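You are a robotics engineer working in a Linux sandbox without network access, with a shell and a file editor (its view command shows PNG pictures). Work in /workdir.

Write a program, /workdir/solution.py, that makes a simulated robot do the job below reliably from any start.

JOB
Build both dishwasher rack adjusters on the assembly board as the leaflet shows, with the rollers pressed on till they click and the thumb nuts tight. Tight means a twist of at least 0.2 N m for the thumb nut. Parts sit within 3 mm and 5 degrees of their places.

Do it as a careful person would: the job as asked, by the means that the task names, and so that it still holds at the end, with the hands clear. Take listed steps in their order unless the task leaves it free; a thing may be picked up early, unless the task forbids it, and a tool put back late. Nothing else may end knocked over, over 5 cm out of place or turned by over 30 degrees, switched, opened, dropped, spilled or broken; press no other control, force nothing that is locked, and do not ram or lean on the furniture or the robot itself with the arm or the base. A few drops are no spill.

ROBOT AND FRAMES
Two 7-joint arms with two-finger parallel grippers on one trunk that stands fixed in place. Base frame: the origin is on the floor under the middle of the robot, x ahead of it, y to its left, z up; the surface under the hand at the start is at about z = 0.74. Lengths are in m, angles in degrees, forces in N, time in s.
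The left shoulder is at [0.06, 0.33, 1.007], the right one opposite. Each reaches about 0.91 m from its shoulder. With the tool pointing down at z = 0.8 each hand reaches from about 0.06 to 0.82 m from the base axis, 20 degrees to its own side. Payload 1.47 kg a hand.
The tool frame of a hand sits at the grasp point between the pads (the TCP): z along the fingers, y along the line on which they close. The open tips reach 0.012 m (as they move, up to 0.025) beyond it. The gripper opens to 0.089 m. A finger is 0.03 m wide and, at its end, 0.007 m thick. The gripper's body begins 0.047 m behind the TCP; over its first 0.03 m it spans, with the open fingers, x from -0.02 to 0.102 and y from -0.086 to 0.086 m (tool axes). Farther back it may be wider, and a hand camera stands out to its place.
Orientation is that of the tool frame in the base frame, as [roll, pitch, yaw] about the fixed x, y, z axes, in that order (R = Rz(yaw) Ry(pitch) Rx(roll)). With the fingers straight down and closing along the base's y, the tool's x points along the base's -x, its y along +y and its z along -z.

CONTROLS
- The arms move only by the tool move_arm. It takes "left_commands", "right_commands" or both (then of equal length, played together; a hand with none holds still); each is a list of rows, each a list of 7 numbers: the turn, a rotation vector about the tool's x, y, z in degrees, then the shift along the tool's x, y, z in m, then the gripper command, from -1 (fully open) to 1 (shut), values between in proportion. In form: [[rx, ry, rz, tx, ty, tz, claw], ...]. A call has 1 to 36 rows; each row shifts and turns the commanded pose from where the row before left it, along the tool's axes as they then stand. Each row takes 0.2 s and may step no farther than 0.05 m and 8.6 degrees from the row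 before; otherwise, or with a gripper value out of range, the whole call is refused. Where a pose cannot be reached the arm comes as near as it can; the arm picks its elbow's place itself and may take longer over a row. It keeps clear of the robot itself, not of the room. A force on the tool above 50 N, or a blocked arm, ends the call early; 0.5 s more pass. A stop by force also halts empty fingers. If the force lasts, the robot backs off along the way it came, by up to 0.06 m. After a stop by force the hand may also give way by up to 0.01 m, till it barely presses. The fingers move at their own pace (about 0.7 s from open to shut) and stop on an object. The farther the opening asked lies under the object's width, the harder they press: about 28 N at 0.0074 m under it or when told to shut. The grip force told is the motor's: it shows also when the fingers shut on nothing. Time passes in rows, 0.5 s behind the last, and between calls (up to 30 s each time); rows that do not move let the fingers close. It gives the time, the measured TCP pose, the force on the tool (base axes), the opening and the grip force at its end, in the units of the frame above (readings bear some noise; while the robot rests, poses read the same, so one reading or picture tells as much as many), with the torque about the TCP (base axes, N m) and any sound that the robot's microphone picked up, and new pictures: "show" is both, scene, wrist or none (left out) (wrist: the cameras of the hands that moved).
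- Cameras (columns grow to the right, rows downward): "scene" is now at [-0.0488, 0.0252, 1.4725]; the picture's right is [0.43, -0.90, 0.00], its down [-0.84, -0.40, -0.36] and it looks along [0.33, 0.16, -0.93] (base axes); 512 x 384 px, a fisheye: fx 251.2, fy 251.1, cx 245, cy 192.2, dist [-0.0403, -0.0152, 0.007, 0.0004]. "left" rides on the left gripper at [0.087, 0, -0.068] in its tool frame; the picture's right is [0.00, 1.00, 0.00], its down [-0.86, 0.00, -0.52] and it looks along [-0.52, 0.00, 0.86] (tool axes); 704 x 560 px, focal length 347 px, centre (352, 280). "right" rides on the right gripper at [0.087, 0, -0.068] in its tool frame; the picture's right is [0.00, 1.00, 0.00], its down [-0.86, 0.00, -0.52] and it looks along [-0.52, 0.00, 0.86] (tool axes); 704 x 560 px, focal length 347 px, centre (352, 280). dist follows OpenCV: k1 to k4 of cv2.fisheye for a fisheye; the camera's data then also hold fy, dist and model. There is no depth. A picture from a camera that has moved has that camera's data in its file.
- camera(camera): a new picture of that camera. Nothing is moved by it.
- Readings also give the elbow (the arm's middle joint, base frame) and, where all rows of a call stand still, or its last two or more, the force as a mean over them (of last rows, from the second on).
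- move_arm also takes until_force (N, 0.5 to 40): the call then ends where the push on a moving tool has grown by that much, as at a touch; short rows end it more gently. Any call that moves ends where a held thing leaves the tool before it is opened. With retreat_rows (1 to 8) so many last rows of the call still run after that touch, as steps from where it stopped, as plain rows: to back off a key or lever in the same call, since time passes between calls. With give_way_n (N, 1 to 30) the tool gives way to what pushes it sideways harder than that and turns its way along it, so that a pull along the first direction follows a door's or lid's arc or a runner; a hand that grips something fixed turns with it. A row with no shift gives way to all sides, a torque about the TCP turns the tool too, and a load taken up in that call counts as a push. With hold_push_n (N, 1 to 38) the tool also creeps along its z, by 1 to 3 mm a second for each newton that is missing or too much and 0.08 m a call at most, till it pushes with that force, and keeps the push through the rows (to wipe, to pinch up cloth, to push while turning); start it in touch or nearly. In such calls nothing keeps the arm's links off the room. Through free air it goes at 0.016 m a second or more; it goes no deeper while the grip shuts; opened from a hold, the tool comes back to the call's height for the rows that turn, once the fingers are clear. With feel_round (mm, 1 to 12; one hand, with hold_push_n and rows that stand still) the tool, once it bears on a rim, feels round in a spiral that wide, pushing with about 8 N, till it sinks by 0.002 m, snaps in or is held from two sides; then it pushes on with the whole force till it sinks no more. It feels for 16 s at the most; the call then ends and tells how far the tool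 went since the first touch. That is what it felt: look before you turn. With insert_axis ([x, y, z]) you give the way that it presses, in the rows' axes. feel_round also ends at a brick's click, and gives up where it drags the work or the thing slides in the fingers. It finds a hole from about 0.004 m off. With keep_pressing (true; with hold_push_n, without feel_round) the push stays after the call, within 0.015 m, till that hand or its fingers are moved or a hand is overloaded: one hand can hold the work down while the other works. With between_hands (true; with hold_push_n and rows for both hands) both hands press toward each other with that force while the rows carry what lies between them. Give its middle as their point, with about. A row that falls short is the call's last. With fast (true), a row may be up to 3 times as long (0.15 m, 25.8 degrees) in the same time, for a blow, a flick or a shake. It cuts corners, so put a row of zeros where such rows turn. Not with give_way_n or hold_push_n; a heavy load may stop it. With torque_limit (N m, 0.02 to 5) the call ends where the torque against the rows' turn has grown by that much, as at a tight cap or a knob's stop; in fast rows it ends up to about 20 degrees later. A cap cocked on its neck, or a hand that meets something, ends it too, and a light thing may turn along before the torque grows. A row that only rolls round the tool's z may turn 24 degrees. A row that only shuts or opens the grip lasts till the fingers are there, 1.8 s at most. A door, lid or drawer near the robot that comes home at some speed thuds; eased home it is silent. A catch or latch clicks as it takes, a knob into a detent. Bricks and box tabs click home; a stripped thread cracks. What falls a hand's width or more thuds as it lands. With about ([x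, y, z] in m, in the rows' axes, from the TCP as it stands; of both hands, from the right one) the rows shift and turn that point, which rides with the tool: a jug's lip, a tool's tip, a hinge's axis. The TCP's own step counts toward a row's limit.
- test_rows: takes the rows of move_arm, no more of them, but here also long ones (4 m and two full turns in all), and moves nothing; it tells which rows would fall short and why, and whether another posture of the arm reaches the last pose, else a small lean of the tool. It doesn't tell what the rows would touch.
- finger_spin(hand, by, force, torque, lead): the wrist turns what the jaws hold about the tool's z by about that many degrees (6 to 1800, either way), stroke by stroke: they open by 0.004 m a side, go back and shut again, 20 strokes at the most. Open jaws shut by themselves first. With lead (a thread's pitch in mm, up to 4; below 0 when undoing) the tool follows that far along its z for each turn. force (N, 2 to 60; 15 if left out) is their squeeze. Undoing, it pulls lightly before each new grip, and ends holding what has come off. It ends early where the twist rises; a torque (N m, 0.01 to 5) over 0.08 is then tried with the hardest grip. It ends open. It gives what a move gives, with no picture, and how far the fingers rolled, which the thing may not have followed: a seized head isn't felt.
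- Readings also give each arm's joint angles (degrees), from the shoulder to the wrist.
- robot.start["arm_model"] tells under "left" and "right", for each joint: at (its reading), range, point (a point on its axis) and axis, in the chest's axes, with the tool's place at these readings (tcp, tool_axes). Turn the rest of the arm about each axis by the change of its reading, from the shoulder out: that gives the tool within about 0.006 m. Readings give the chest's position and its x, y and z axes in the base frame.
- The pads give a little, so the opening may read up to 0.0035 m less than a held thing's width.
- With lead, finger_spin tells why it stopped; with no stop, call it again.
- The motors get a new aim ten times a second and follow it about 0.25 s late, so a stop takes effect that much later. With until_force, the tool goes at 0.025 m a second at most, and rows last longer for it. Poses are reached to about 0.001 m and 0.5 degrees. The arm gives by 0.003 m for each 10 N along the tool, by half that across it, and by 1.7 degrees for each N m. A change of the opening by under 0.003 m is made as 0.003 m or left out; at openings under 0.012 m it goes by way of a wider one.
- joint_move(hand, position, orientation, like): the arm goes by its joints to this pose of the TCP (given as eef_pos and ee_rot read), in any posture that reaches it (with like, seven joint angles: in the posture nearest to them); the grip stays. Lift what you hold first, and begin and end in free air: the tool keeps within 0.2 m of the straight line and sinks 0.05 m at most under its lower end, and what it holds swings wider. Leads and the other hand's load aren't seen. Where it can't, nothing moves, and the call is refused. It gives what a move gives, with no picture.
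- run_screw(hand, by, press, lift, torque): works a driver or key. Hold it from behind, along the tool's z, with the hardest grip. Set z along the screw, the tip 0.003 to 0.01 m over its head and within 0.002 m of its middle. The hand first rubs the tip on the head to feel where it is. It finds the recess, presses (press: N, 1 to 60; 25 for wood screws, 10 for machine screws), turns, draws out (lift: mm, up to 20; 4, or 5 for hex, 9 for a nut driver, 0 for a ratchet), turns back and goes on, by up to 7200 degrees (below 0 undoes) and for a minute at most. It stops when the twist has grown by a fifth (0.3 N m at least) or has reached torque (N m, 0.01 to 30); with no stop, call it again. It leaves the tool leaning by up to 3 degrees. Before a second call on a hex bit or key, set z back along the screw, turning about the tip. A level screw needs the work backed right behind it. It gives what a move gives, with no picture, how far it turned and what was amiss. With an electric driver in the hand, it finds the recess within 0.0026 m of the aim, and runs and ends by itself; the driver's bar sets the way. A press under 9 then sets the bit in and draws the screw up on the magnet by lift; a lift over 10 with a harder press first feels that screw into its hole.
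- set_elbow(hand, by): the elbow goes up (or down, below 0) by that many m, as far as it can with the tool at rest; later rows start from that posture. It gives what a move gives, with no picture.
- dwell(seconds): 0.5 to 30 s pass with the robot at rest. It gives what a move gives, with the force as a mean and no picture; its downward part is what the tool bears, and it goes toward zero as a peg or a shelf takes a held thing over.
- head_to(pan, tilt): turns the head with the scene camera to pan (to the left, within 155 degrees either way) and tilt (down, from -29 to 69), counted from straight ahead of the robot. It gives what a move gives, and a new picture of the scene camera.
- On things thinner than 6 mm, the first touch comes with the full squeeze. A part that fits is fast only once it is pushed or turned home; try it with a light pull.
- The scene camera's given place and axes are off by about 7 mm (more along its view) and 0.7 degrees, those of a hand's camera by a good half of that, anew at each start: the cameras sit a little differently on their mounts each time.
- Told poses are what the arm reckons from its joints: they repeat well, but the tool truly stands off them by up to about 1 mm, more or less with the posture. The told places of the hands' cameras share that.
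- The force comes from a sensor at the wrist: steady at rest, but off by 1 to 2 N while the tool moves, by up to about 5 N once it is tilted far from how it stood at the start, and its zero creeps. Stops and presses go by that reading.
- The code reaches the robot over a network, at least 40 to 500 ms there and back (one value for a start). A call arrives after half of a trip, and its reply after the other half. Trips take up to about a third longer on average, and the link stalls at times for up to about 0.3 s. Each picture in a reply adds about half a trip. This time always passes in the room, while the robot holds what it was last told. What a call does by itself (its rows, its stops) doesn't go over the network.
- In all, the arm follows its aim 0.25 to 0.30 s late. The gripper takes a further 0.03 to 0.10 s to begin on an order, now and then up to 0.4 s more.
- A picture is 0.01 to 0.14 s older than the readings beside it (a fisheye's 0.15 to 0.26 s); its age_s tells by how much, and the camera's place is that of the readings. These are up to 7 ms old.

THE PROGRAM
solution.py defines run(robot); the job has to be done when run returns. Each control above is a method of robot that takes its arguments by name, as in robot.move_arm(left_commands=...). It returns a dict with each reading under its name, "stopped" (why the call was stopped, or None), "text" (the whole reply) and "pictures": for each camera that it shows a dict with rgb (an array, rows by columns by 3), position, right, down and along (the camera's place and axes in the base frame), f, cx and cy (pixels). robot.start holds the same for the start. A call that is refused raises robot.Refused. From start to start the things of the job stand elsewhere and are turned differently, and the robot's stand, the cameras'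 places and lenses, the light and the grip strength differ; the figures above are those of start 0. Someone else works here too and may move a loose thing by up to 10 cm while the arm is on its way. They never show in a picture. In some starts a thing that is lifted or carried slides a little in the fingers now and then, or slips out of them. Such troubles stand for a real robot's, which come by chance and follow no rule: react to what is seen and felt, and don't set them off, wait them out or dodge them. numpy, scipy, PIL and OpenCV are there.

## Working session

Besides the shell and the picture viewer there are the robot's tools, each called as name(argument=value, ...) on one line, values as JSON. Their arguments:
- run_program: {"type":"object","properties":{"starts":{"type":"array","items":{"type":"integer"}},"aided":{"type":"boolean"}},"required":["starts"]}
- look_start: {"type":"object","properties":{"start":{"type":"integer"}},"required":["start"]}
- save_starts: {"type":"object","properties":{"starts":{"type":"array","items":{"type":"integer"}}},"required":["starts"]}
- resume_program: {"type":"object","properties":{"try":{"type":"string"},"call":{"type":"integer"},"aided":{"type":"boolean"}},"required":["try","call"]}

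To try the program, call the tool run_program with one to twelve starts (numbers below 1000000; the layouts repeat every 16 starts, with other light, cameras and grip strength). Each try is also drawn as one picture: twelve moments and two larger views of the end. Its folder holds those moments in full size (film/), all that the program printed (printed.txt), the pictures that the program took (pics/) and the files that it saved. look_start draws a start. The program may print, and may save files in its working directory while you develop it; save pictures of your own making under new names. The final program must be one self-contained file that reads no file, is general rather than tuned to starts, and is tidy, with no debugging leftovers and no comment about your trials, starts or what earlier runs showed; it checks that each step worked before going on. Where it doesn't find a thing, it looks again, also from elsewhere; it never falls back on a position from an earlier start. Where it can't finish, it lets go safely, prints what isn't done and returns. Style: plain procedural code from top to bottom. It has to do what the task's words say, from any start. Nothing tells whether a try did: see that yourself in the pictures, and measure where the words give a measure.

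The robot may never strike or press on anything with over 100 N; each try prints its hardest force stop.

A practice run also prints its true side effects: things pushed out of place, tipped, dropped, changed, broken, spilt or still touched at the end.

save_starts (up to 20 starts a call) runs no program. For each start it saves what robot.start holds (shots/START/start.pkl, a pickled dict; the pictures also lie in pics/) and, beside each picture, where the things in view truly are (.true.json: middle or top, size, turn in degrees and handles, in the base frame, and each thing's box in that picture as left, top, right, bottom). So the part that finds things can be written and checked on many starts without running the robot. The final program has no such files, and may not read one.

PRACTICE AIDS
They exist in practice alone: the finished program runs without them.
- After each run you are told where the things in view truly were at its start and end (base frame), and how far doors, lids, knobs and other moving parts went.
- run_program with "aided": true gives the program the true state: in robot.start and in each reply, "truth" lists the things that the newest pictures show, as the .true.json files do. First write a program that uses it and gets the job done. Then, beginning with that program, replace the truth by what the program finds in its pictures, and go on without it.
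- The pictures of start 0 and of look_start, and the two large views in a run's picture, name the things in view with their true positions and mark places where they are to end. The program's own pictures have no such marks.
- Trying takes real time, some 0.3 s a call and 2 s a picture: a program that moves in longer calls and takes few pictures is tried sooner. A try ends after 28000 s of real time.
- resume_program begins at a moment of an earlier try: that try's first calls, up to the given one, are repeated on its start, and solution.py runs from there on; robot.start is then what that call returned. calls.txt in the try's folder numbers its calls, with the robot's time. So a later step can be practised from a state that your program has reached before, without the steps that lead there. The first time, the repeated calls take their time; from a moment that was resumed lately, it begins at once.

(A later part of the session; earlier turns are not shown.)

```bash
cd /workdir; ls runs; cat runs/00[59]*/printed.txt | cut -c1-200
```

```text
002_start0
003_start0
004_start0
005_start0
005_start1
005_start10
005_start14
005_start5
005_start7
[4|0] left [-70.8, 25.1, 80.9, 118.2, -33.4, 51.8, 26.5] [0.5802 0.3005 0.9306]
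[4|1] mount check [-2.4101 -1.7359 -0.2712] [-0.0035  0.0471  0.1103]
[8|1] right [-70.3, 25.0, 80.7, 118.0, -33.7, 52.1, 27.3] [ 0.5805 -0.2999  0.9305]
[8|2] mount check [-1.167   1.478   0.3378] [-0.0312  0.0444 -0.0505]
[13|4] board [0.693 0.012 0.76 ] 0.0 0.9649
[19|5] calibration view left 0.9165 [0.6942 0.0154 0.759 ] [-0.1945 -0.3917  0.0875] [4.4, 54.6, 39.6, 60.9, -37.6, 76.9, 116.2]
[24|6] calibration view left 0.9213 [0.6925 0.0119 0.7603] [-0.2278  0.3057  0.0681] [-9.3, 27.8, 37.5, 118.8, -95.4, 29.0, 104.4]
[27|7] calibration view left 0.9082 [0.6924 0.0121 0.7591] [-0.1679 -0.7608  0.1887] [-6.9, 53.2, 49.0, 69.8, -39.4, 73.3, 41.0]
[31|8] calibration view left 0.8635 [0.6886 0.0129 0.7584] [ 0.0885 -0.5091  0.0988] [-17.4, 57.3, 60.6, 74.1, -46.8, 71.4, -32.9]
[35|9] calibration view left 0.8842 [0.6915 0.0119 0.7598] [-0.2079  0.0492  0.0652] [-27.6, 35.7, 52.5, 113.0, -60.0, 28.7, 43.1]
[35|9] calibration left [-2.2838  1.5019 -0.2223 -0.0055 -0.2068  0.2213 -2.2218  2.8858 -0.1741 -0.1378] 1.3377 0.3207
[35|9] left [0.6908 0.0149 0.7598] -0.1378
[38|10] left [-45.3, 33.9, 49.2, 110.5, -52.1, 28.5, 36.0] [0.6855 0.3253 0.8677]
[40|11] left [-84.0, 9.6, 80.3, 143.2, -37.0, 12.1, 28.9] [0.5456 0.3252 0.8673]
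[46|12] calibration view right 0.9277 [0.6937 0.0107 0.7617] [-0.0426 -0.5563  0.0473] [7.2, 56.9, 40.4, 56.6, -38.6, 78.5, 116.7]
[50|13] calibration view right 0.9437 [0.693  0.0155 0.7638] [ 0.2678 -0.0469  0.2268] [-5.2, 28.8, 36.1, 116.8, -93.5, 29.9, 104.1]
[54|14] calibration view right 0.9198 [0.6943 0.0153 0.7621] [ 0.394  -0.6097  0.0191] [-3.3, 54.5, 48.2, 66.6, -39.1, 74.1, 41.7]
[58|15] calibration view right 0.9041 [0.6905 0.0171 0.7618] [ 0.2145 -0.3256  0.0632] [-13.9, 58.2, 60.0, 71.6, -46.5, 71.7, -32.1]
[62|16] calibration view right 0.8814 [0.6927 0.0163 0.7636] [ 0.4814 -0.1922  0.2041] [-23.5, 36.5, 51.3, 110.8, -59.1, 29.9, 44.2]
[62|16] calibration right [ 0.6342  1.6685  2.1492 -0.2477  0.2976  0.1192 -1.876   1.6083  0.8391  0.0591] 1.653 0.2965
[62|16] right [0.6911 0.0136 0.7608] 0.0591
[65|17] right [-42.3, 34.3, 49.2, 109.8, -52.9, 29.3, 38.9] [ 0.6867 -0.2968  0.8675]
[67|18] right [-77.2, 8.0, 77.3, 142.9, -34.3, 12.0, 30.2] [ 0.5466 -0.2977  0.8676]
[4|0] left [-70.8, 25.1, 81.0, 118.4, -34.2, 51.7, 27.5] [0.5803 0.3    0.9299]
[4|1] mount check [ 0.1158 -3.1621  0.2323] [ 0.2057 -0.0133  0.0189]
[9|1] right [-71.0, 25.0, 81.1, 118.4, -33.6, 51.6, 26.9] [ 0.5798 -0.3002  0.9299]
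[9|2] mount check [-1.8367 -0.3284 -0.3866] [ 0.0812  0.0475 -0.0575]
[14|4] board [ 0.729 -0.09   0.76 ] 0.0 0.9677
[22|5] calibration view left 0.9637 [ 0.7291 -0.0893  0.7612] [0.1074 0.1644 0.016 ] [13.8, 60.3, 40.5, 49.7, -39.2, 82.0, 119.6]
[27|6] calibration view left 0.9603 [ 0.7277 -0.092   0.7624] [-0.0423  0.1494  0.0008] [5.2, 39.8, 35.0, 100.5, -86.4, 37.5, 97.1]
[31|7] calibration view left 0.9347 [ 0.7288 -0.092   0.7615] [ 0.0242 -0.856   0.0463] [7.9, 62.1, 48.0, 50.3, -41.5, 81.2, 42.9]
[36|8] calibration view left 0.8951 [ 0.7265 -0.0923  0.7611] [ 0.1769 -0.3394  0.0335] [1.8, 66.0, 57.8, 50.7, -48.3, 78.9, -32.2]
[40|9] calibration view left 0.891 [ 0.7277 -0.092   0.7622] [-0.0788 -0.1043  0.0074] [-9.1, 46.8, 48.4, 93.0, -60.2, 38.7, 45.4]
[40|9] calibration left [-1.3598  0.4854  1.6741 -0.0778 -0.0187  0.2556 -2.0412 -0.7131  0.3729 -0.2192] 0.985 0.2736
[40|9] left [ 0.727  -0.0907  0.7604] -0.2192
[44|10] left [-28.6, 41.1, 46.4, 97.6, -55.2, 36.6, 44.8] [0.7226 0.2207 0.8685]
[46|11] left [-46.6, 17.1, 57.6, 130.8, -50.9, 21.8, 51.3] [0.5822 0.2214 0.8686]
[53|12] calibration view right 0.9479 [ 0.7259 -0.0925  0.7582] [-0.0665 -0.5394 -0.3354] [-1.4, 55.8, 38.2, 57.8, -36.6, 77.0, 107.4]
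[58|13] calibration view right 0.9417 [ 0.7278 -0.092   0.7599] [ 0.59   -0.0524 -0.0907] [-17.8, 28.2, 34.4, 117.7, -98.8, 20.5, 99.2]
[62|14] calibration view right 0.8802 [ 0.727  -0.0921  0.759 ] [ 0.3421 -0.937  -0.4089] [-10.6, 54.0, 45.4, 65.4, -36.9, 74.3, 31.7]
[67|15] calibration view right 0.9219 [ 0.7268 -0.0906  0.7584] [ 0.3624 -0.3461 -0.3241] [-21.7, 58.8, 59.1, 68.9, -45.3, 73.2, -42.2]
[72|16] calibration view right 0.8861 [ 0.7276 -0.0915  0.7596] [ 0.7118 -0.1498 -0.1724] [-35.5, 37.6, 52.2, 111.1, -53.9, 27.6, 29.2]
[72|16] calibration right [-2.3497  0.7283 -1.4945 -0.3018  0.5599 -0.2297 -3.3388 -1.3549  0.2793  0.0745] 1.0235 0.296
[72|16] right [ 0.7257 -0.0914  0.7603] 0.0745
[75|17] right [-47.7, 40.4, 47.3, 100.7, -46.8, 31.3, 22.7] [ 0.7204 -0.4017  0.8682]
[78|18] right [-75.9, 18.9, 64.5, 134.2, -39.0, 16.2, 19.4] [ 0.5812 -0.401   0.8682]
[4|0] left [-70.5, 25.0, 80.8, 118.2, -33.6, 51.8, 27.1] [0.5803 0.2997 0.9301]
[4|1] mount check [ 0.5702 -3.3492  0.1591] [ 0.043  -0.0537 -0.0464]
[7|1] right [-70.4, 25.0, 80.8, 118.1, -33.8, 52.0, 27.3] [ 0.5802 -0.2993  0.9304]
[7|2] mount check [-2.3163 -1.0025 -0.3094] [ 0.0781 -0.0631  0.0789]
[12|4] board [0.696 0.159 0.76 ] 0.0 0.9028
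[19|5] calibration view left 0.9366 [0.6967 0.1632 0.7672] [-0.1525 -0.5828 -0.1369] [-16.6, 44.2, 42.4, 80.8, -36.0, 68.3, 106.6]
[23|6] calibration view left 0.9392 [0.6941 0.1545 0.7697] [-0.0008  0.1253 -0.143 ] [-31.5, 22.1, 38.4, 126.3, -111.2, 14.3, 106.6]
[27|7] calibration view left 0.9388 [0.7    0.1552 0.7665] [-0.0622 -0.5492 -0.0608] [-26.1, 45.9, 50.4, 83.3, -36.5, 68.2, 29.3]
[31|8] calibration view left 0.8852 [0.692  0.1509 0.7663] [ 0.3414 -0.6167 -0.1258] [-36.0, 53.2, 62.4, 83.5, -44.3, 69.2, -44.9]
[35|9] calibration view left 0.903 [0.6953 0.1538 0.7686] [ 0.0036 -0.0605 -0.1446] [-50.5, 32.1, 57.3, 121.6, -49.6, 22.3, 20.2]
[35|9] calibration left [-2.5744  2.7268  8.7986 -0.0165  0.0079 -0.0352 -3.1431 -1.4217  0.3739 -0.0738] 1.9773 0.2787
[35|9] left [0.6929 0.1576 0.7604] -0.0738
[38|10] left [-59.0, 38.4, 50.4, 105.8, -43.1, 29.0, 13.0] [0.6887 0.4703 0.8696]
[40|11] left [-95.3, 21.0, 74.4, 137.4, -36.0, 16.4, 6.6] [0.5486 0.47   0.8687]
[47|12] calibration view right 0.8942 [0.6952 0.1535 0.7664] [-0.3058  0.0374 -0.2879] [19.2, 58.4, 38.6, 52.4, -37.0, 80.7, 125.3]
[52|13] calibration view right 0.9034 [0.691  0.1574 0.7678] [ 0.3528 -0.3504 -0.1596] [15.2, 42.7, 34.7, 95.2, -83.9, 44.3, 99.7]
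[55|14] calibration view right 0.862 [0.6949 0.1573 0.7673] [ 0.1814 -1.189  -0.3199] [14.0, 61.4, 47.0, 51.1, -40.7, 80.3, 49.3]
[59|15] calibration view right 0.8668 [0.6909 0.1574 0.7669] [ 0.4981 -0.4039 -0.326 ] [8.4, 66.0, 56.9, 50.0, -47.8, 78.3, -26.6]
[63|16] calibration view right 0.8492 [0.6918 0.157  0.7681] [ 0.5628 -0.5229 -0.1695] [-0.1, 47.8, 47.4, 90.1, -61.9, 41.6, 53.2]
[63|16] calibration right [ 1.2173 -1.8424  4.8629 -0.4935  0.3057 -0.2349 -4.0715 -3.7348  2.1002  0.0234] 1.9033 0.3484
[63|16] right [0.6919 0.1553 0.7621] 0.0234
[66|17] right [-22.2, 36.3, 45.0, 102.7, -56.1, 35.8, 54.2] [ 0.6867 -0.155   0.8699]
[69|18] right [-36.1, 11.8, 55.8, 133.7, -49.5, 22.1, 60.6] [ 0.5469 -0.1544  0.8694]
[4|0] left [-70.6, 25.0, 80.8, 118.3, -33.8, 51.8, 27.1] [0.58   0.2997 0.9297]
[4|1] mount check [3.2204 0.4354 0.1357] [-0.0108  0.0471  0.0955]
[9|1] right [-70.6, 25.0, 80.8, 118.1, -33.7, 52.0, 26.8] [ 0.58   -0.3006  0.9303]
[9|2] mount check [ 0.7248 -2.5557  1.0702] [0.0334 0.0903 0.0611]
[14|4] board [ 0.696 -0.057  0.76 ] 0.0 0.9475
[21|5] calibration view left 0.9318 [ 0.6908 -0.0514  0.7628] [ 0.2279 -0.3628  0.1537] [12.2, 58.9, 39.5, 52.0, -38.3, 80.8, 118.9]
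[26|6] calibration view left 0.9368 [ 0.6944 -0.0531  0.7651] [-0.1621 -0.1006  0.1373] [-0.2, 33.4, 37.6, 110.6, -90.1, 35.7, 102.4]
[30|7] calibration view left 0.8821 [ 0.6981 -0.0528  0.7629] [ 0.089  -1.0708  0.2377] [6.5, 60.9, 46.8, 52.2, -40.3, 79.9, 42.3]
[35|8] calibration view left 0.8539 [ 0.6981 -0.0595  0.7629] [-0.0828 -0.5546  0.1458] [-5.1, 61.6, 58.6, 62.1, -47.2, 75.1, -30.6]
[39|9] calibration view left 0.8686 [ 0.6967 -0.0541  0.765 ] [-0.209  -0.2623  0.1772] [-16.5, 40.4, 50.7, 104.4, -60.7, 34.2, 47.7]
[39|9] calibration left [ 3.8709  0.735   5.4428 -0.3494 -0.114   0.3675 -3.0579  0.3678 -0.9429 -0.1869] 1.6095 0.3116
[39|9] left [ 0.6929 -0.0566  0.7591] -0.1869
[43|10] left [-36.8, 35.5, 49.1, 107.4, -55.4, 32.1, 44.8] [0.6905 0.2533 0.8686]
[45|11] left [-62.7, 8.7, 68.8, 140.1, -40.8, 14.9, 41.7] [0.5506 0.2532 0.8686]
[52|12] calibration view right 0.9424 [ 0.6918 -0.0583  0.7606] [ 0.1712 -0.2963 -0.1925] [-2.1, 51.3, 40.1, 67.2, -36.6, 73.9, 113.2]
[57|13] calibration view right 0.9255 [ 0.6945 -0.0573  0.7625] [ 0.1773  0.2002 -0.0915] [-15.2, 25.6, 37.2, 121.5, -99.3, 24.2, 105.1]
[61|14] calibration view right 0.8815 [ 0.6948 -0.0573  0.761 ] [ 0.0587 -0.7538 -0.2329] [-11.6, 50.2, 47.6, 74.1, -36.8, 71.0, 37.4]
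[66|15] calibration view right 0.9241 [ 0.6944 -0.0539  0.7603] [-0.0999 -0.6001 -0.2026] [-23.7, 55.8, 61.7, 78.1, -46.1, 70.3, -35.7]
[70|16] calibration view right 0.8882 [ 0.695  -0.0561  0.7616] [ 0.2329 -0.0585 -0.117 ] [-33.8, 34.2, 53.2, 115.8, -56.5, 25.9, 36.7]
[70|16] calibration right [-1.907   2.1399  0.6726 -0.0326  0.1653 -0.1081 -3.6985  1.2516  1.0484 -0.0434] 1.1799 0.284
[70|16] right [ 0.6923 -0.0557  0.761 ] -0.0434
[74|17] right [-48.7, 34.4, 48.6, 109.8, -48.3, 27.4, 29.1] [ 0.6891 -0.3645  0.8687]
[76|18] right [-88.1, 12.5, 79.4, 142.4, -35.4, 12.4, 21.6] [ 0.5487 -0.364   0.8685]
[3|0] left [-70.7, 25.0, 80.9, 118.2, -33.8, 51.9, 26.9] [0.58   0.3002 0.9301]
[3|1] mount check [ 0.0956 -3.4945  0.2388] [-0.0432  0.1783 -0.0827]
[8|1] right [-70.9, 25.0, 81.1, 118.3, -33.6, 51.7, 27.0] [ 0.58   -0.3005  0.9303]
[8|2] mount check [-2.1893  0.4307  0.3049] [-0.0439  0.2094 -0.0807]
[14|4] board [ 0.726 -0.021  0.76 ] 0.0 0.9241
[22|5] calibration view left 0.9739 [ 0.7304 -0.0234  0.7464] [ 0.3485  0.1605 -0.369 ] [8.6, 58.8, 39.5, 51.8, -38.4, 80.7, 115.2]
[28|6] calibration view left 0.9503 [ 0.7326 -0.0237  0.7474] [ 0.4596 -0.2456 -0.0749] [-5.0, 34.1, 36.9, 109.4, -90.7, 32.2, 98.6]
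[32|7] calibration view left 0.9261 [ 0.723 -0.024  0.747] [ 0.1951 -1.1827 -0.3617] [2.8, 60.8, 46.8, 51.7, -40.0, 80.3, 38.2]
[37|8] calibration view left 0.9142 [ 0.7223 -0.018   0.7464] [-0.031 -1.048 -0.397] [-3.9, 64.7, 57.1, 52.3, -46.7, 78.7, -37.1]
[42|9] calibration view left 0.8776 [ 0.7275 -0.0242  0.7468] [ 0.2238 -0.5517 -0.2305] [-20.4, 42.2, 50.9, 101.9, -58.8, 34.1, 41.1]
[42|9] calibration left [ -5.7416   2.0179 -13.2159  -0.3641   0.4262   0.0003   1.2092   1.4944   0.2122  -0.1647] 1.382 0.2291
[42|9] left [ 0.7272 -0.0195  0.7602] -0.1647
[46|10] left [-37.5, 40.2, 48.1, 99.9, -53.1, 34.4, 37.2] [0.724  0.2931 0.8723]
[49|11] left [-60.1, 15.7, 62.0, 133.6, -45.0, 18.3, 38.4] [0.5841 0.292  0.8721]
[56|12] calibration view right 0.9458 [ 0.7265 -0.0206  0.7615] [ 0.1484 -0.2145  0.0003] [6.8, 59.8, 38.4, 50.0, -37.8, 80.6, 111.7]
[61|13] calibration view right 0.9327 [ 0.7251 -0.0211  0.7612] [-0.011   0.1949 -0.032 ] [-9.4, 31.6, 35.6, 113.5, -94.3, 27.6, 99.8]
[66|14] calibration view right 0.8909 [ 0.7257 -0.0214  0.7616] [-0.0411 -0.7556  0.0041] [-2.0, 58.5, 45.9, 57.2, -39.0, 77.3, 36.0]
[71|15] calibration view right 0.9018 [ 0.726  -0.0223  0.7609] [-0.2063 -0.7337 -0.0294] [-12.1, 61.2, 57.4, 62.3, -45.6, 74.9, -38.4]
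[76|16] calibration view right 0.8742 [ 0.725  -0.0218  0.7613] [ 0.0701 -0.0971  0.028 ] [-25.1, 39.6, 50.0, 106.4, -56.5, 30.5, 36.7]
[76|16] calibration right [ 0.2901 -1.316   0.6934 -0.0116  0.0014 -0.1287  0.2857 -0.5016  0.3755  0.099 ] 1.4877 0.2992
[76|16] right [ 0.7263 -0.0215  0.7604] 0.099
[80|17] right [-40.7, 39.5, 46.7, 101.3, -50.6, 32.1, 32.3] [ 0.7211 -0.3319  0.8667]
[82|18] right [-65.4, 16.0, 61.9, 134.9, -42.7, 16.3, 31.7] [ 0.5812 -0.3322  0.8669]
[4|0] left [-70.9, 25.1, 81.1, 118.3, -33.7, 51.9, 27.0] [0.5794 0.3003 0.9302]
[4|1] mount check [ 2.5392 -1.107   0.5624] [0.1047 0.0495 0.0799]
[9|1] right [-71.0, 25.0, 81.2, 118.6, -34.0, 51.4, 27.2] [ 0.58   -0.2994  0.9298]
[9|2] mount check [-0.986  -1.4561 -0.0399] [ 0.1258  0.0104 -0.0317]
[15|4] board [0.69  0.084 0.76 ] 0.0 0.8931
[23|5] calibration view left 0.943 [0.6933 0.0837 0.7547] [ 0.0178 -0.3925 -0.0854] [-7.9, 47.6, 42.1, 75.0, -37.0, 70.9, 112.5]
[29|6] calibration view left 0.9575 [0.6948 0.0849 0.7551] [0.0609 0.108  0.0075] [-20.7, 23.7, 38.8, 124.4, -102.9, 21.8, 106.0]
[33|7] calibration view left 0.9587 [0.6916 0.0844 0.7555] [ 0.0643 -0.826  -0.0015] [-16.7, 47.8, 49.0, 79.3, -37.0, 69.1, 35.7]
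[38|8] calibration view left 0.8766 [0.6919 0.0866 0.7545] [ 0.0744 -0.5479 -0.1072] [-28.0, 54.6, 62.7, 81.5, -45.8, 69.5, -37.5]
[43|9] calibration view left 0.8829 [0.6932 0.0846 0.755 ] [-0.0351 -0.1616 -0.0322] [-39.4, 32.9, 55.4, 118.7, -55.9, 25.0, 33.6]
[43|9] calibration left [-0.8862  0.2622 -4.9643 -0.1693  0.0484  0.0352  3.0977  1.3062 -0.1692 -0.0483] 1.6757 0.285
[43|9] left [0.6931 0.0853 0.7598] -0.0483
[47|10] left [-53.2, 36.6, 50.9, 108.5, -49.4, 28.5, 26.1] [0.6908 0.3959 0.8689]
[50|11] left [-89.7, 15.6, 77.0, 140.8, -37.9, 13.5, 19.0] [0.5513 0.3963 0.8679]
[58|12] calibration view right 0.9451 [0.6891 0.0845 0.7708] [ 0.3554 -0.2749  0.316 ] [15.6, 60.0, 38.5, 49.4, -37.5, 82.0, 120.2]
[63|13] calibration view right 0.9227 [0.6865 0.0841 0.7695] [0.1378 0.1998 0.5034] [4.7, 34.9, 36.2, 108.0, -87.5, 37.6, 101.9]
[67|14] calibration view right 0.8788 [0.6933 0.0832 0.7705] [ 0.4027 -0.3295  0.3088] [10.2, 62.0, 45.9, 49.4, -39.8, 81.0, 43.9]
[73|15] calibration view right 0.5223 [0.6917 0.0835 0.7637] [-0.9441 -0.5081  0.6265] [-1.4, 62.3, 57.4, 59.6, -46.3, 75.5, -29.2]
[78|16] calibration view right 0.8887 [0.6899 0.0831 0.7704] [0.2206 0.032  0.4873] [-12.0, 41.1, 49.5, 102.3, -60.4, 35.7, 49.8]
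[78|16] calibration right [-3.2361 -2.6692  9.1737  0.1114  0.183   0.3942  1.3602  2.0925  0.7763  0.0493] 1.8095 0.2818
[78|16] right [0.6914 0.0861 0.7608] 0.0493
[82|17] right [-31.9, 34.8, 47.2, 106.8, -55.0, 33.2, 47.9] [ 0.6867 -0.223   0.8684]
[84|18] right [-53.4, 7.8, 64.0, 139.0, -41.1, 16.9, 46.4] [ 0.5468 -0.2224  0.869 ]
```

```bash
cd /workdir; ls; ls dev runs; wc -l dev/*.py; cat dev/a_geom.py
```

```text
dev
pics
runs
shots
solution.py
start0
dev:
a_geom.py
b_fit.py
ba.pkl
ba.py
base.py
c_move.py
cam.py
d_see.py
dbg.py
o1.txt
o2.txt
ortho.py
t1.py
t2.py
t3.py
trace.py
z_test.py

runs:
002_start0
003_start0
004_start0
005_start0
005_start1
005_start10
005_start14
005_start5
005_start7
  193 dev/a_geom.py
  121 dev/b_fit.py
   85 dev/ba.py
   43 dev/base.py
  152 dev/c_move.py
   16 dev/cam.py
  105 dev/d_see.py
   32 dev/dbg.py
   27 dev/ortho.py
   17 dev/t1.py
   42 dev/t2.py
   26 dev/t3.py
   21 dev/trace.py
   25 dev/z_test.py
  905 total
"""Builds two dishwasher rack adjusters on the assembly board, step by step as the leaflet shows."""
import itertools

import cv2
import numpy as np
from scipy.optimize import least_squares
from scipy.spatial import ConvexHull
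from scipy.spatial.transform import Rotation

MM = 0.001
UP = np.array([0.0, 0.0, 1.0])


# ---------------------------------------------------------------- frames

def frame(position=(0, 0, 0), turn=(0, 0, 0)):
    """A 4 x 4 pose from a position and a rotation vector in degrees."""
    pose = np.eye(4)
    pose[:3, :3] = Rotation.from_rotvec(turn, degrees=True).as_matrix()
    pose[:3, 3] = position
    return pose


def flat(x, y, z, yaw=0.0):
    return frame((x, y, z), (0, 0, yaw))


def inverse(pose):
    return np.linalg.inv(pose)


def carry(pose, points):
    return np.asarray(points, float) @ pose[:3, :3].T + pose[:3, 3]


def shifted(pose, shift):
    return frame(shift) @ pose


def raised(pose, height):
    return shifted(pose, UP * height)


def turned(pose, turn, centre):
    """The pose turned about a point by a rotation vector in base axes."""
    return frame(centre, turn) @ frame(-np.asarray(centre)) @ pose


def turn_of(pose):
    return Rotation.from_matrix(pose[:3, :3]).as_rotvec(degrees=True)


def wrap(angle):
    return (angle + 180.0) % 360.0 - 180.0


def yaw_of(pose):
    return np.degrees(np.arctan2(pose[1, 0] - pose[0, 1], pose[0, 0] + pose[1, 1]))


def lean_of(pose):
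    return np.degrees(np.arccos(np.clip(pose[2, 2], -1, 1)))


def apart(a, b):
    """Level distance between two poses."""
    return np.linalg.norm(a[:2, 3] - b[:2, 3])


# ---------------------------------------------------------------- shapes of the things (mm)

def block(x0, x1, y0, y1, z0, z1):
    return {"corners": np.array(list(itertools.product((x0, x1), (y0, y1), (z0, z1)))) * MM, "block": True}


def circle(x, y, z, radius, count):
    angle = np.arange(count) * 2 * np.pi / count
    out = np.stack([np.cos(angle), np.sin(angle), 0 * angle], 1)
    return (np.array([x, y, z]) + radius * out) * MM, np.cross(UP, out)


def drum(x, y, z0, z1, r0, r1=None):
    r1 = r0 if r1 is None else r1
    corners = np.vstack([circle(x, y, z0, r0, 16)[0], circle(x, y, z1, r1, 16)[0]])
    return {"corners": corners, "drum": (x, y, z0, z1, r0, r1)}


def stroke(a, b, spacing):
    """Points along a straight edge, with its direction."""
    length = np.linalg.norm(b - a)
    count = max(1, int(length / spacing))
    share = (np.arange(count) + 0.5) / count
    return a + np.outer(share, b - a), np.tile((b - a) / length, (count, 1))


def depth_outside(shape, points):
    """How far each point lies outside the shape (below 0: inside), in the shape's frame."""
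    planes = shape["planes"]
    return np.maximum.reduceat(points @ planes[:, :3].T + planes[:, 3], shape["first"], axis=1).min(1)


def build(solids, holes=(), lines=(), spacing=1.5):
    """A shape: convex solids, the edges that show on them, and lines printed on it."""
    planes = [np.unique(ConvexHull(s["corners"]).equations.round(7), axis=0) for s in solids]
    shape = {"solids": solids, "planes": np.vstack(planes),
             "first": np.cumsum([0] + [len(p) for p in planes[:-1]]),
             "corners": np.vstack([s["corners"] for s in solids])}
    edges = [(np.zeros((0, 3)), np.zeros((0, 3)))]

    def add_edge(points, along, one, other):
        side = 0.15 * MM * (one - other)
        keep = (depth_outside(shape, points + side) > 0) == (depth_outside(shape, points - side) > 0)
        edges.append((points[keep], along[keep]))

    for solid in solids:
        corners = solid["corners"]
        if "block" in solid:
            for a, b in itertools.combinations(corners, 2):
                if np.sum(a != b) == 1:
                    outward = np.diag(np.sign(a - corners.mean(0)))[a == b]
                    add_edge(*stroke(a, b, spacing * MM), *outward)
        elif "drum" in solid:
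            x, y, z0, z1, r0, r1 = solid["drum"]
            for z, radius, end in ((z0, r0, -UP), (z1, r1, UP)):
                points, along = circle(x, y, z, radius, max(12, int(6.3 * radius / spacing)))
                add_edge(points, along, np.cross(along, UP), end)
    edges += [circle(*hole, max(16, int(6.3 * hole[3] / spacing))) for hole in holes]
    printed = [stroke(np.array(a) * MM, np.array(b) * MM, spacing * MM) for a, b in lines]
    shape["points"] = np.vstack([points for points, _ in edges + printed])
    shape["along"] = np.vstack([along for _, along in edges + printed])
    shape["printed"] = np.arange(len(shape["points"])) >= sum(len(points) for points, _ in edges)
    shape["height"] = shape["corners"][:, 2].max()
    shape["radius"] = np.linalg.norm(shape["corners"][:, :2], axis=1).max()
    return shape


def pin(x, y, z0, z1, radius, chamfer, tip):
    return [drum(x, y, z0, z1 - chamfer, radius), drum(x, y, z1 - chamfer, z1, radius, tip)]


STATIONS = {"left": 78, "right": -78}
AXLES = ((51, 50), (51, -50))
STUDS = ((24.85, -14), (-60.2, -14))
PAWL_PIN = (8.35, -11)
SPRING_POST = (-36.1, -13)
OUTLINE = ((71, 72), (71, -72), (31, -72), (31, -30), (-71, -30), (-71, 30), (31, 30), (31, 72))

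SHAPES = {
    "board": build(
        [block(-85.5, 84.5, -160, 160, -20, 0)]
        + [s for middle in STATIONS.values() for y in (-22, 22) for s in pin(53, middle + y, 0, 10, 4, 3, 2)],
        lines=[((a[0], a[1] + middle, 0), (b[0], b[1] + middle, 0)) for middle in STATIONS.values()
               for a, b in zip(OUTLINE, OUTLINE[1:] + OUTLINE[:1])], spacing=3),
    "tray": build([block(-160, 160, -120, -116.5, 0, 8), block(-160, 160, 116.5, 120, 0, 8),
                   block(-160, -156.5, -120, 120, 0, 8), block(156.5, 160, -120, 120, 0, 8)], spacing=5),
    "carrier": build(
        [block(33, 69, -70, 70, 0, 4), block(-69, 33, -28, 28, 0, 4), block(-53.6, 29.6, 22.6, 25.8, 4, 10),
         block(-53.6, -50.6, 4.4, 22.6, 4, 10), block(26.6, 29.6, 4.4, 22.6, 4, 10),
         block(-50.6, -42, 4.4, 7.4, 4, 10), block(18, 26.6, 4.4, 7.4, 4, 10), block(-15.5, -5.5, -20, -17, 4, 10),
         drum(*SPRING_POST, 4, 21.5, 3), drum(-62.1, 22, 4, 19, 3), drum(34, 20, 4, 19, 3)]
        + pin(*PAWL_PIN, 4, 18, 3, 1, 2)
        + [s for at in AXLES for s in [drum(*at, 4, 5, 7)] + pin(*at, 5, 17.4, 3.9, 1.3, 2.7)]
        + [s for at in STUDS for s in [drum(*at, 4, 19, 5.5)] + pin(*at, 19, 35.7, 3, 3, 2)],
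        holes=[(53, 22, 4, 4.5), (53, -22, 4, 4.5)], spacing=2),
    "roller": build([drum(0, 0, 1.2, 2.2, 15.1), drum(0, 0, 2.2, 8, 15.1, 11.5), drum(0, 0, 8, 14, 11.5, 15.1),
                     drum(0, 0, 14, 15, 15.1), drum(0, 0, 0, 16, 5)], spacing=1),
    "slider": build([block(-37.9, 37.9, -6.9, 6.9, 0, 13.9)]
                    + [block(x - 3, x + 3, -11.5, -6.9, 0, 13.9) for x in (-21, -7, 7, 21)]),
    "pawl": build([drum(0, 0, 0, 13.9, 7), block(-22.7, -3, -3.9, 3.9, 0, 13.9),
                   block(-22.2, -17.5, 3.9, 17.3, 0, 13.9)], holes=[(0, 0, 13.9, 3.5)], spacing=1),
    "spring": build([drum(0, 0, 0.5, 10.4, 5.8)], holes=[(0, 0, 10.4, 4.4)], spacing=0.7),
    "button": build([drum(0, 0, 0, 1.8, 10.1), drum(0, 0, 1.8, 15.5, 7.8, 7.4), drum(0, 0, 15.5, 16.6, 7.4, 6.3)],
                    spacing=1),
    "cover": build([block(-53, 53, -28, 28, 0, 3), block(-31.4, 31.4, 9.2, 20.8, 3, 15)],
                   holes=[(41, -14, 3, 3.8), (-44.2, -14, 3, 3.8), (-20.2, -13, 3, 8.8)]),
    "nut": build([drum(0, 0, 0, 2, 8), drum(0, 0, 2, 14, 5.8), drum(0, 0, 14, 23.2, 12.9)],
                 holes=[(0, 0, 23.2, 3.2)], spacing=1),
}


def tip_depth(opening):
    """How far the finger tips reach beyond the TCP: the fingers swing on links."""
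    return np.sqrt(0.055 ** 2 - (opening / 2 - 0.0089) ** 2) - 0.030


def fingers(opening):
    """The two fingers and their links as a shape in the tool's frame."""
    half, tip = opening / 2 / MM, tip_depth(opening) / MM
    sections = (((15.5, half, half + 7.5, tip), (15.5, half, half + 13, tip - 42)),
                ((17, half + 5, half + 20, tip - 37), (19, half, half + 28, tip - 48), (20, 0, 66, -60)))
    return build([{"corners": np.array([(sx * x, side * y, z) for x, y0, y1, z in cuts
                                        for y in (y0, y1) for sx in (-1, 1)]) * MM}
                  for cuts in sections for side in (-1, 1)])
```

```bash
cd /workdir; cat dev/b_fit.py dev/c_move.py
```

```text
# ---------------------------------------------------------------- fitting shapes to pictures

def project(view, points):
    local = (points - view["camera"][:3, 3]) @ view["camera"][:3, :3]
    return local[..., :2] / np.maximum(local[..., 2:], 0.01) * view["f"] + view["centre"]


def on_level(view, pixels, z):
    """Where the rays through these pixels meet the level z."""
    slope = (np.asarray(pixels, float) - view["centre"]) / view["f"]
    rays = np.concatenate([slope, np.ones_like(slope[..., :1])], -1) @ view["camera"][:3, :3].T
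    eye = view["camera"][:3, 3]
    return eye + rays * ((z - eye[2]) / np.minimum(rays[..., 2:], -0.05))


def sample(image, pixels):
    pixels = pixels.astype(np.float32)
    return cv2.remap(image, pixels[..., 0], pixels[..., 1], cv2.INTER_LINEAR, borderMode=cv2.BORDER_REPLICATE)


def hidden(shape, pose, points, eye, slack):
    """Which points the shape hides from the eye, with its faces moved outward by slack."""
    back = inverse(pose)
    planes = shape["planes"]
    at_point = carry(back, points) @ planes[:, :3].T + planes[:, 3] - slack
    slope = carry(back, eye) @ planes[:, :3].T + planes[:, 3] - slack - at_point
    crossing = -at_point / np.where(np.abs(slope) < 1e-12, 1e-12, slope)
    enter = np.maximum.reduceat(np.where(slope <= -1e-12, crossing, 0.0), shape["first"], axis=1)
    leave = np.minimum.reduceat(np.where(slope > -1e-12, crossing, 1.0), shape["first"], axis=1)
    return (np.maximum(enter, 0) < np.minimum(leave, 1)).any(1)


def visible_edges(view, shape, pose, others):
    """The edge points that show in the picture: their places on the shape, pixels, normals and kind."""
    eye = view["camera"][:3, 3]
    local_eye = carry(inverse(pose), eye)
    edges = [(shape["points"], shape["along"])]
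    for solid in shape["solids"]:
        if "drum" in solid and solid["drum"][3] - solid["drum"][2] >= 2.5:
            x, y, z0, z1, r0, r1 = np.array(solid["drum"]) * MM
            toward = local_eye[:2] - (x, y)
            radius_at_eye = r0 + (r1 - r0) * (local_eye[2] - z0) / (z1 - z0)
            if abs(radius_at_eye) < 0.8 * np.linalg.norm(toward):
                for side in (-1, 1):
                    angle = np.arctan2(toward[1], toward[0]) + side * np.arccos(radius_at_eye / np.linalg.norm(toward))
                    out = np.array([np.cos(angle), np.sin(angle), 0])
                    edges.append(stroke((x, y, z0) + r0 * out, (x, y, z1) + r1 * out, 1.2 * MM))
    points = np.vstack([p for p, _ in edges])
    along = np.vstack([a for _, a in edges])
    printed = np.pad(shape["printed"], (0, len(points) - len(shape["printed"])))
    world = carry(pose, points)
    pixels = project(view, world)
    step = project(view, carry(pose, points + along * 0.2 * MM)) - pixels
    normals = step[:, ::-1] * (1, -1) / (np.linalg.norm(step, axis=1, keepdims=True) + 1e-9)
    keep = np.flatnonzero(((pixels > 6) & (pixels < 2 * view["centre"] - 6)).all(1))
    blockers = [(shape, pose, -0.12 * MM), (view["fingers"], view["tool"], 0.3 * MM)]
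    for blocker, place, slack in blockers + [(s, p, 0.3 * MM) for s, p in others]:
        if len(keep):
            keep = keep[~hidden(blocker, place, world[keep], eye, slack)]
    return points[keep], pixels[keep], normals[keep], printed[keep]


def edge_strength(view, pixels, normals, printed, reach):
    """Offsets along the normals, and how strongly an edge (or a dark printed line) shows at each."""
    offsets = np.arange(-np.ceil(reach) - 2, np.ceil(reach) + 2.1, 0.5)
    spots = pixels[:, None] + offsets[None, :, None] * normals[:, None]
    sideways = (normals[:, ::-1] * (1, -1))[:, None]
    colours = sum(sample(view["smooth"], spots + k * sideways) for k in (-1, 0, 1)) / 3
    step = np.linalg.norm(colours[:, 5:-3] - colours[:, 3:-5], axis=2)
    grey = colours.sum(2)
    line = np.maximum(grey[:, 8:] + grey[:, :-8] - 2 * grey[:, 4:-4], 0) / 4
    return offsets[4:-4], np.where(printed[:, None], line, step)


def match_edges(view, shape, pose, others, reach):
    """Pairs each visible edge point with the nearest clear edge in the picture."""
    points, pixels, normals, printed = visible_edges(view, shape, pose, others)
    if len(points) == 0:
        return points, pixels, normals, np.zeros(0)
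    offsets, strength = edge_strength(view, pixels, normals, printed, reach + 1)
    inner = strength[:, 1:-1]
    peaks = np.where((inner >= strength[:, :-2]) & (inner > strength[:, 2:]), inner, 0)
    best = np.argmax(np.sqrt(peaks) * np.exp(-0.7 * (offsets[1:-1] / reach) ** 2), axis=1) + 1
    rows = np.arange(len(points))
    before, top, after = (strength[rows, best + k] for k in (-1, 0, 1))
    fraction = np.clip((after - before) / np.maximum(2 * (2 * top - before - after), 1e-6), -0.5, 0.5)
    found = pixels + normals * (offsets[best] + 0.5 * fraction)[:, None]
    return points, found, normals, np.clip((peaks[rows, best - 1] - 3) / 15, 0, 1)


def fit(view, shape, pose, spread, others=(), reach=5.0, axes=np.eye(4), pivot=None):
    """Moves the shape onto its edges in the picture.

    spread tells how far it may be off: three shifts (mm) and three turns (degrees) in the given axes.
    Returns the pose and the share of its visible edges that the picture bears out.
    """
    base = frame(pose[:3, 3] if pivot is None else pivot)
    base[:3, :3] = axes[:3, :3]
    local, scale = inverse(base) @ pose, np.array(spread, float) * ([MM] * 3 + [1] * 3)

    def placed(change):
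        return base @ frame(*np.split(change * scale, 2)) @ local

    change, support = np.zeros(6), 0.0
    for width in np.geomspace(reach, 1.5, 5):
        points, found, normals, weight = match_edges(view, shape, placed(change), others, width)
        if len(points) < 12:
            return pose, 0.0

        def misfit(change):
            return ((project(view, carry(placed(change), points)) - found) * normals).sum(1)

        for narrowing in (1.0, 0.6, 0.35):
            error = misfit(change)
            slopes = np.stack([misfit(change + step) - error for step in np.eye(6) * 0.01], 1) / 0.01
            trust = 0.5 * weight / (1 + (error / (width * narrowing)) ** 2) ** 2
            change -= np.linalg.solve(slopes.T * trust @ slopes + np.eye(6), slopes.T * trust @ error + change)
        support = np.mean((np.abs(misfit(change)) < 1.0) & (weight > 0.15))
    return placed(change), support


# ---------------------------------------------------------------- moving the arms

HANDS = ("left", "right")
SIDE = {"left": 1, "right": -1}
OPEN = 0.0887
REACH = 0.634
REST_JOINTS = [-55, 40, 60, 105, -50, 55, 40]
ARMS = {}
WORLD = {}


def tool_pose(position, yaw=0.0, tilt=0.0):
    """Fingers down and the camera on the far side; tilt leans the fingers away from the robot."""
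    return frame(position, (0, 0, yaw)) @ frame(turn=(0, -tilt, 0)) @ frame(turn=(180, 0, 0))


def spare_reach(hand, pose):
    """How much farther the arm could stretch at this tool pose."""
    axis = pose[:3, 2]
    arm = pose[:3, 3] - 0.247 * axis - (0.06, 0.33 * SIDE[hand], 1.007)
    along = arm @ axis
    return REACH - np.hypot(along, np.linalg.norm(arm - along * axis) - 0.076)


def within_reach(hand, pose):
    """The pose, drawn toward the shoulder as far as the arm needs."""
    while spare_reach(hand, pose) < 0.005:
        inward = np.array([0.06, 0.33 * SIDE[hand], pose[2, 3]]) - pose[:3, 3]
        pose = shifted(pose, 0.004 * inward / np.linalg.norm(inward))
    return pose


def take_readings(reply):
    for hand, arm in ARMS.items():
        arm["pose"] = frame(reply[hand + "_eef_pos"])
        arm["pose"][:3, :3] = Rotation.from_euler("xyz", reply[hand + "_ee_rot"], degrees=True).as_matrix()
        arm["force"] = np.array(reply.get(hand + "_mean force", reply[hand + "_ft_force"]))
        arm["moment"] = np.array(reply[hand + "_moment"])
        arm["opening"] = reply[hand + "_grip_width"]
        arm["grip"] = reply[hand + "_grasp_force"]
        arm["joints"] = reply[hand + "_joint angles"]
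    return reply


def between(start, end, step, turn):
    """Evenly spaced poses from start to end, the end included."""
    shift, rotation = end[:3, 3] - start[:3, 3], turn_of(end @ inverse(start))
    count = max(1, int(np.ceil(max(np.linalg.norm(shift) / step, np.linalg.norm(rotation) / turn))))
    return [shifted(turned(start, rotation * k / count, start[:3, 3]), shift * k / count)
            for k in range(1, count + 1)]


def move(robot, hand, goals, opening=None, step=0.04, turn=8.0, still=0, **options):
    """Leads the tool through the poses; returns the last reply, which tells why it stopped early."""
    arm = ARMS[hand]
    if opening is not None:
        arm["claw"] = float(np.clip(1 - 2 * opening / OPEN, -1, 1))
    path = [arm["aim"]]
    for goal in goals:
        path += between(path[-1], goal, step, turn)
    path += [path[-1]] * still
    for first in range(0, len(path) - 1, 36):
        piece = path[first:first + 37]
        steps = [inverse(a) @ b for a, b in zip(piece, piece[1:])]
        rows = [[*turn_of(s).tolist(), *s[:3, 3].tolist(), arm["claw"]] for s in steps]
        reply = take_readings(robot.move_arm(**{hand + "_commands": rows}, **options))
        error = inverse(piece[-1]) @ arm["pose"]
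        astray = np.linalg.norm(error[:3, 3]) > 0.004 or np.linalg.norm(turn_of(error)) > 1.5
        arm["aim"] = arm["pose"] if reply["stopped"] or astray else piece[-1]
        if reply["stopped"]:
            break
    return reply


def rest(robot, hand, rows=1):
    return move(robot, hand, [], still=rows)


def set_opening(robot, hand, opening):
    return move(robot, hand, [], opening=opening, still=1)


def steer(robot, hand, goal, tolerance=0.3 * MM, tries=5):
    """Corrects the aim by the readings till the tool stands at the goal; tells whether it does."""
    arm = ARMS[hand]
    for attempt in range(tries + 1):
        shift, rotation = goal[:3, 3] - arm["pose"][:3, 3], turn_of(goal @ inverse(arm["pose"]))
        if np.linalg.norm(shift * (1, 1, 0.6)) < tolerance and np.linalg.norm(rotation) < 0.4:
            return True
        if attempt < tries:
            gain = 1.0 if np.linalg.norm(shift) > 0.0015 else 0.7
            move(robot, hand, [shifted(turned(arm["aim"], rotation * gain, arm["aim"][:3, 3]), shift * gain)], still=1)
    return False


def travel(robot, hand, goal, height, opening=None):
    """Goes up to the height, across, and down to the goal."""
    here = ARMS[hand]["aim"]
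    ends = [within_reach(hand, raised(pose, max(0.0, height - pose[2, 3]))) for pose in (here, goal)]
    if opening is not None:
        if ends[0][2, 3] > here[2, 3] + 0.002:
            move(robot, hand, ends[:1])
    return move(robot, hand, ends + [goal], opening=opening, still=1)


def rest_pose(hand):
    return tool_pose((0.58, 0.30 * SIDE[hand], 0.93), 0, 10)


def take_posture(robot, hand):
    """Brings the arm to its rest pose with the elbow out and every joint well inside its range."""
    arm = ARMS[hand]
    goal = rest_pose(hand)
    for _ in range(3):
        try:
            angles = Rotation.from_matrix(goal[:3, :3]).as_euler("xyz", degrees=True)
            take_readings(robot.joint_move(hand=hand, position=goal[:3, 3].tolist(), orientation=angles.tolist(),
                                           like=REST_JOINTS))
            arm["aim"] = arm["pose"]
            if apart(arm["pose"], goal) < 0.01:
                return
        except robot.Refused as refusal:
            print("joint move refused:", refusal)
        halfway = (goal[:3, 3] - arm["aim"][:3, 3]) * (0.7, 0.7, 0) + 0.03 * UP
        move(robot, hand, [turned(shifted(arm["aim"], halfway), (0, 0, -20), arm["aim"][:3, 3] + halfway)])
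    raise RuntimeError("the %s arm can't take its working posture" % hand)


def told_camera(picture):
    pose = frame(picture["position"])
    pose[:3, :3] = Rotation.from_matrix(np.stack([picture[k] for k in ("right", "down", "along")], 1)).as_matrix()
    return pose


def look(robot, hand):
    """A picture of the hand's camera with its corrected place."""
    arm = ARMS[hand]
    picture = robot.camera(camera=hand)["pictures"][hand]
    told = told_camera(picture)
    return {"rgb": picture["rgb"], "smooth": cv2.GaussianBlur(picture["rgb"].astype(np.float32), (0, 0), 0.7),
            "f": picture["f"], "centre": np.array([picture["cx"], picture["cy"]]), "hand": hand,
            "told": told, "camera": told @ arm["correction"], "tool": told @ inverse(arm["mount"]),
            "fingers": fingers(arm["opening"])}


def viewpoint(hand, target, distance, yaw=0.0, tilt=20.0):
    """A reachable tool pose from which the camera sees the target clear of the fingers."""
    pose = tool_pose((0, 0, 0), yaw, tilt)
    camera = pose @ ARMS[hand]["mount"]
    return within_reach(hand, shifted(pose, np.asarray(target) - carry(camera, (0, -0.15 * distance, distance))))
```

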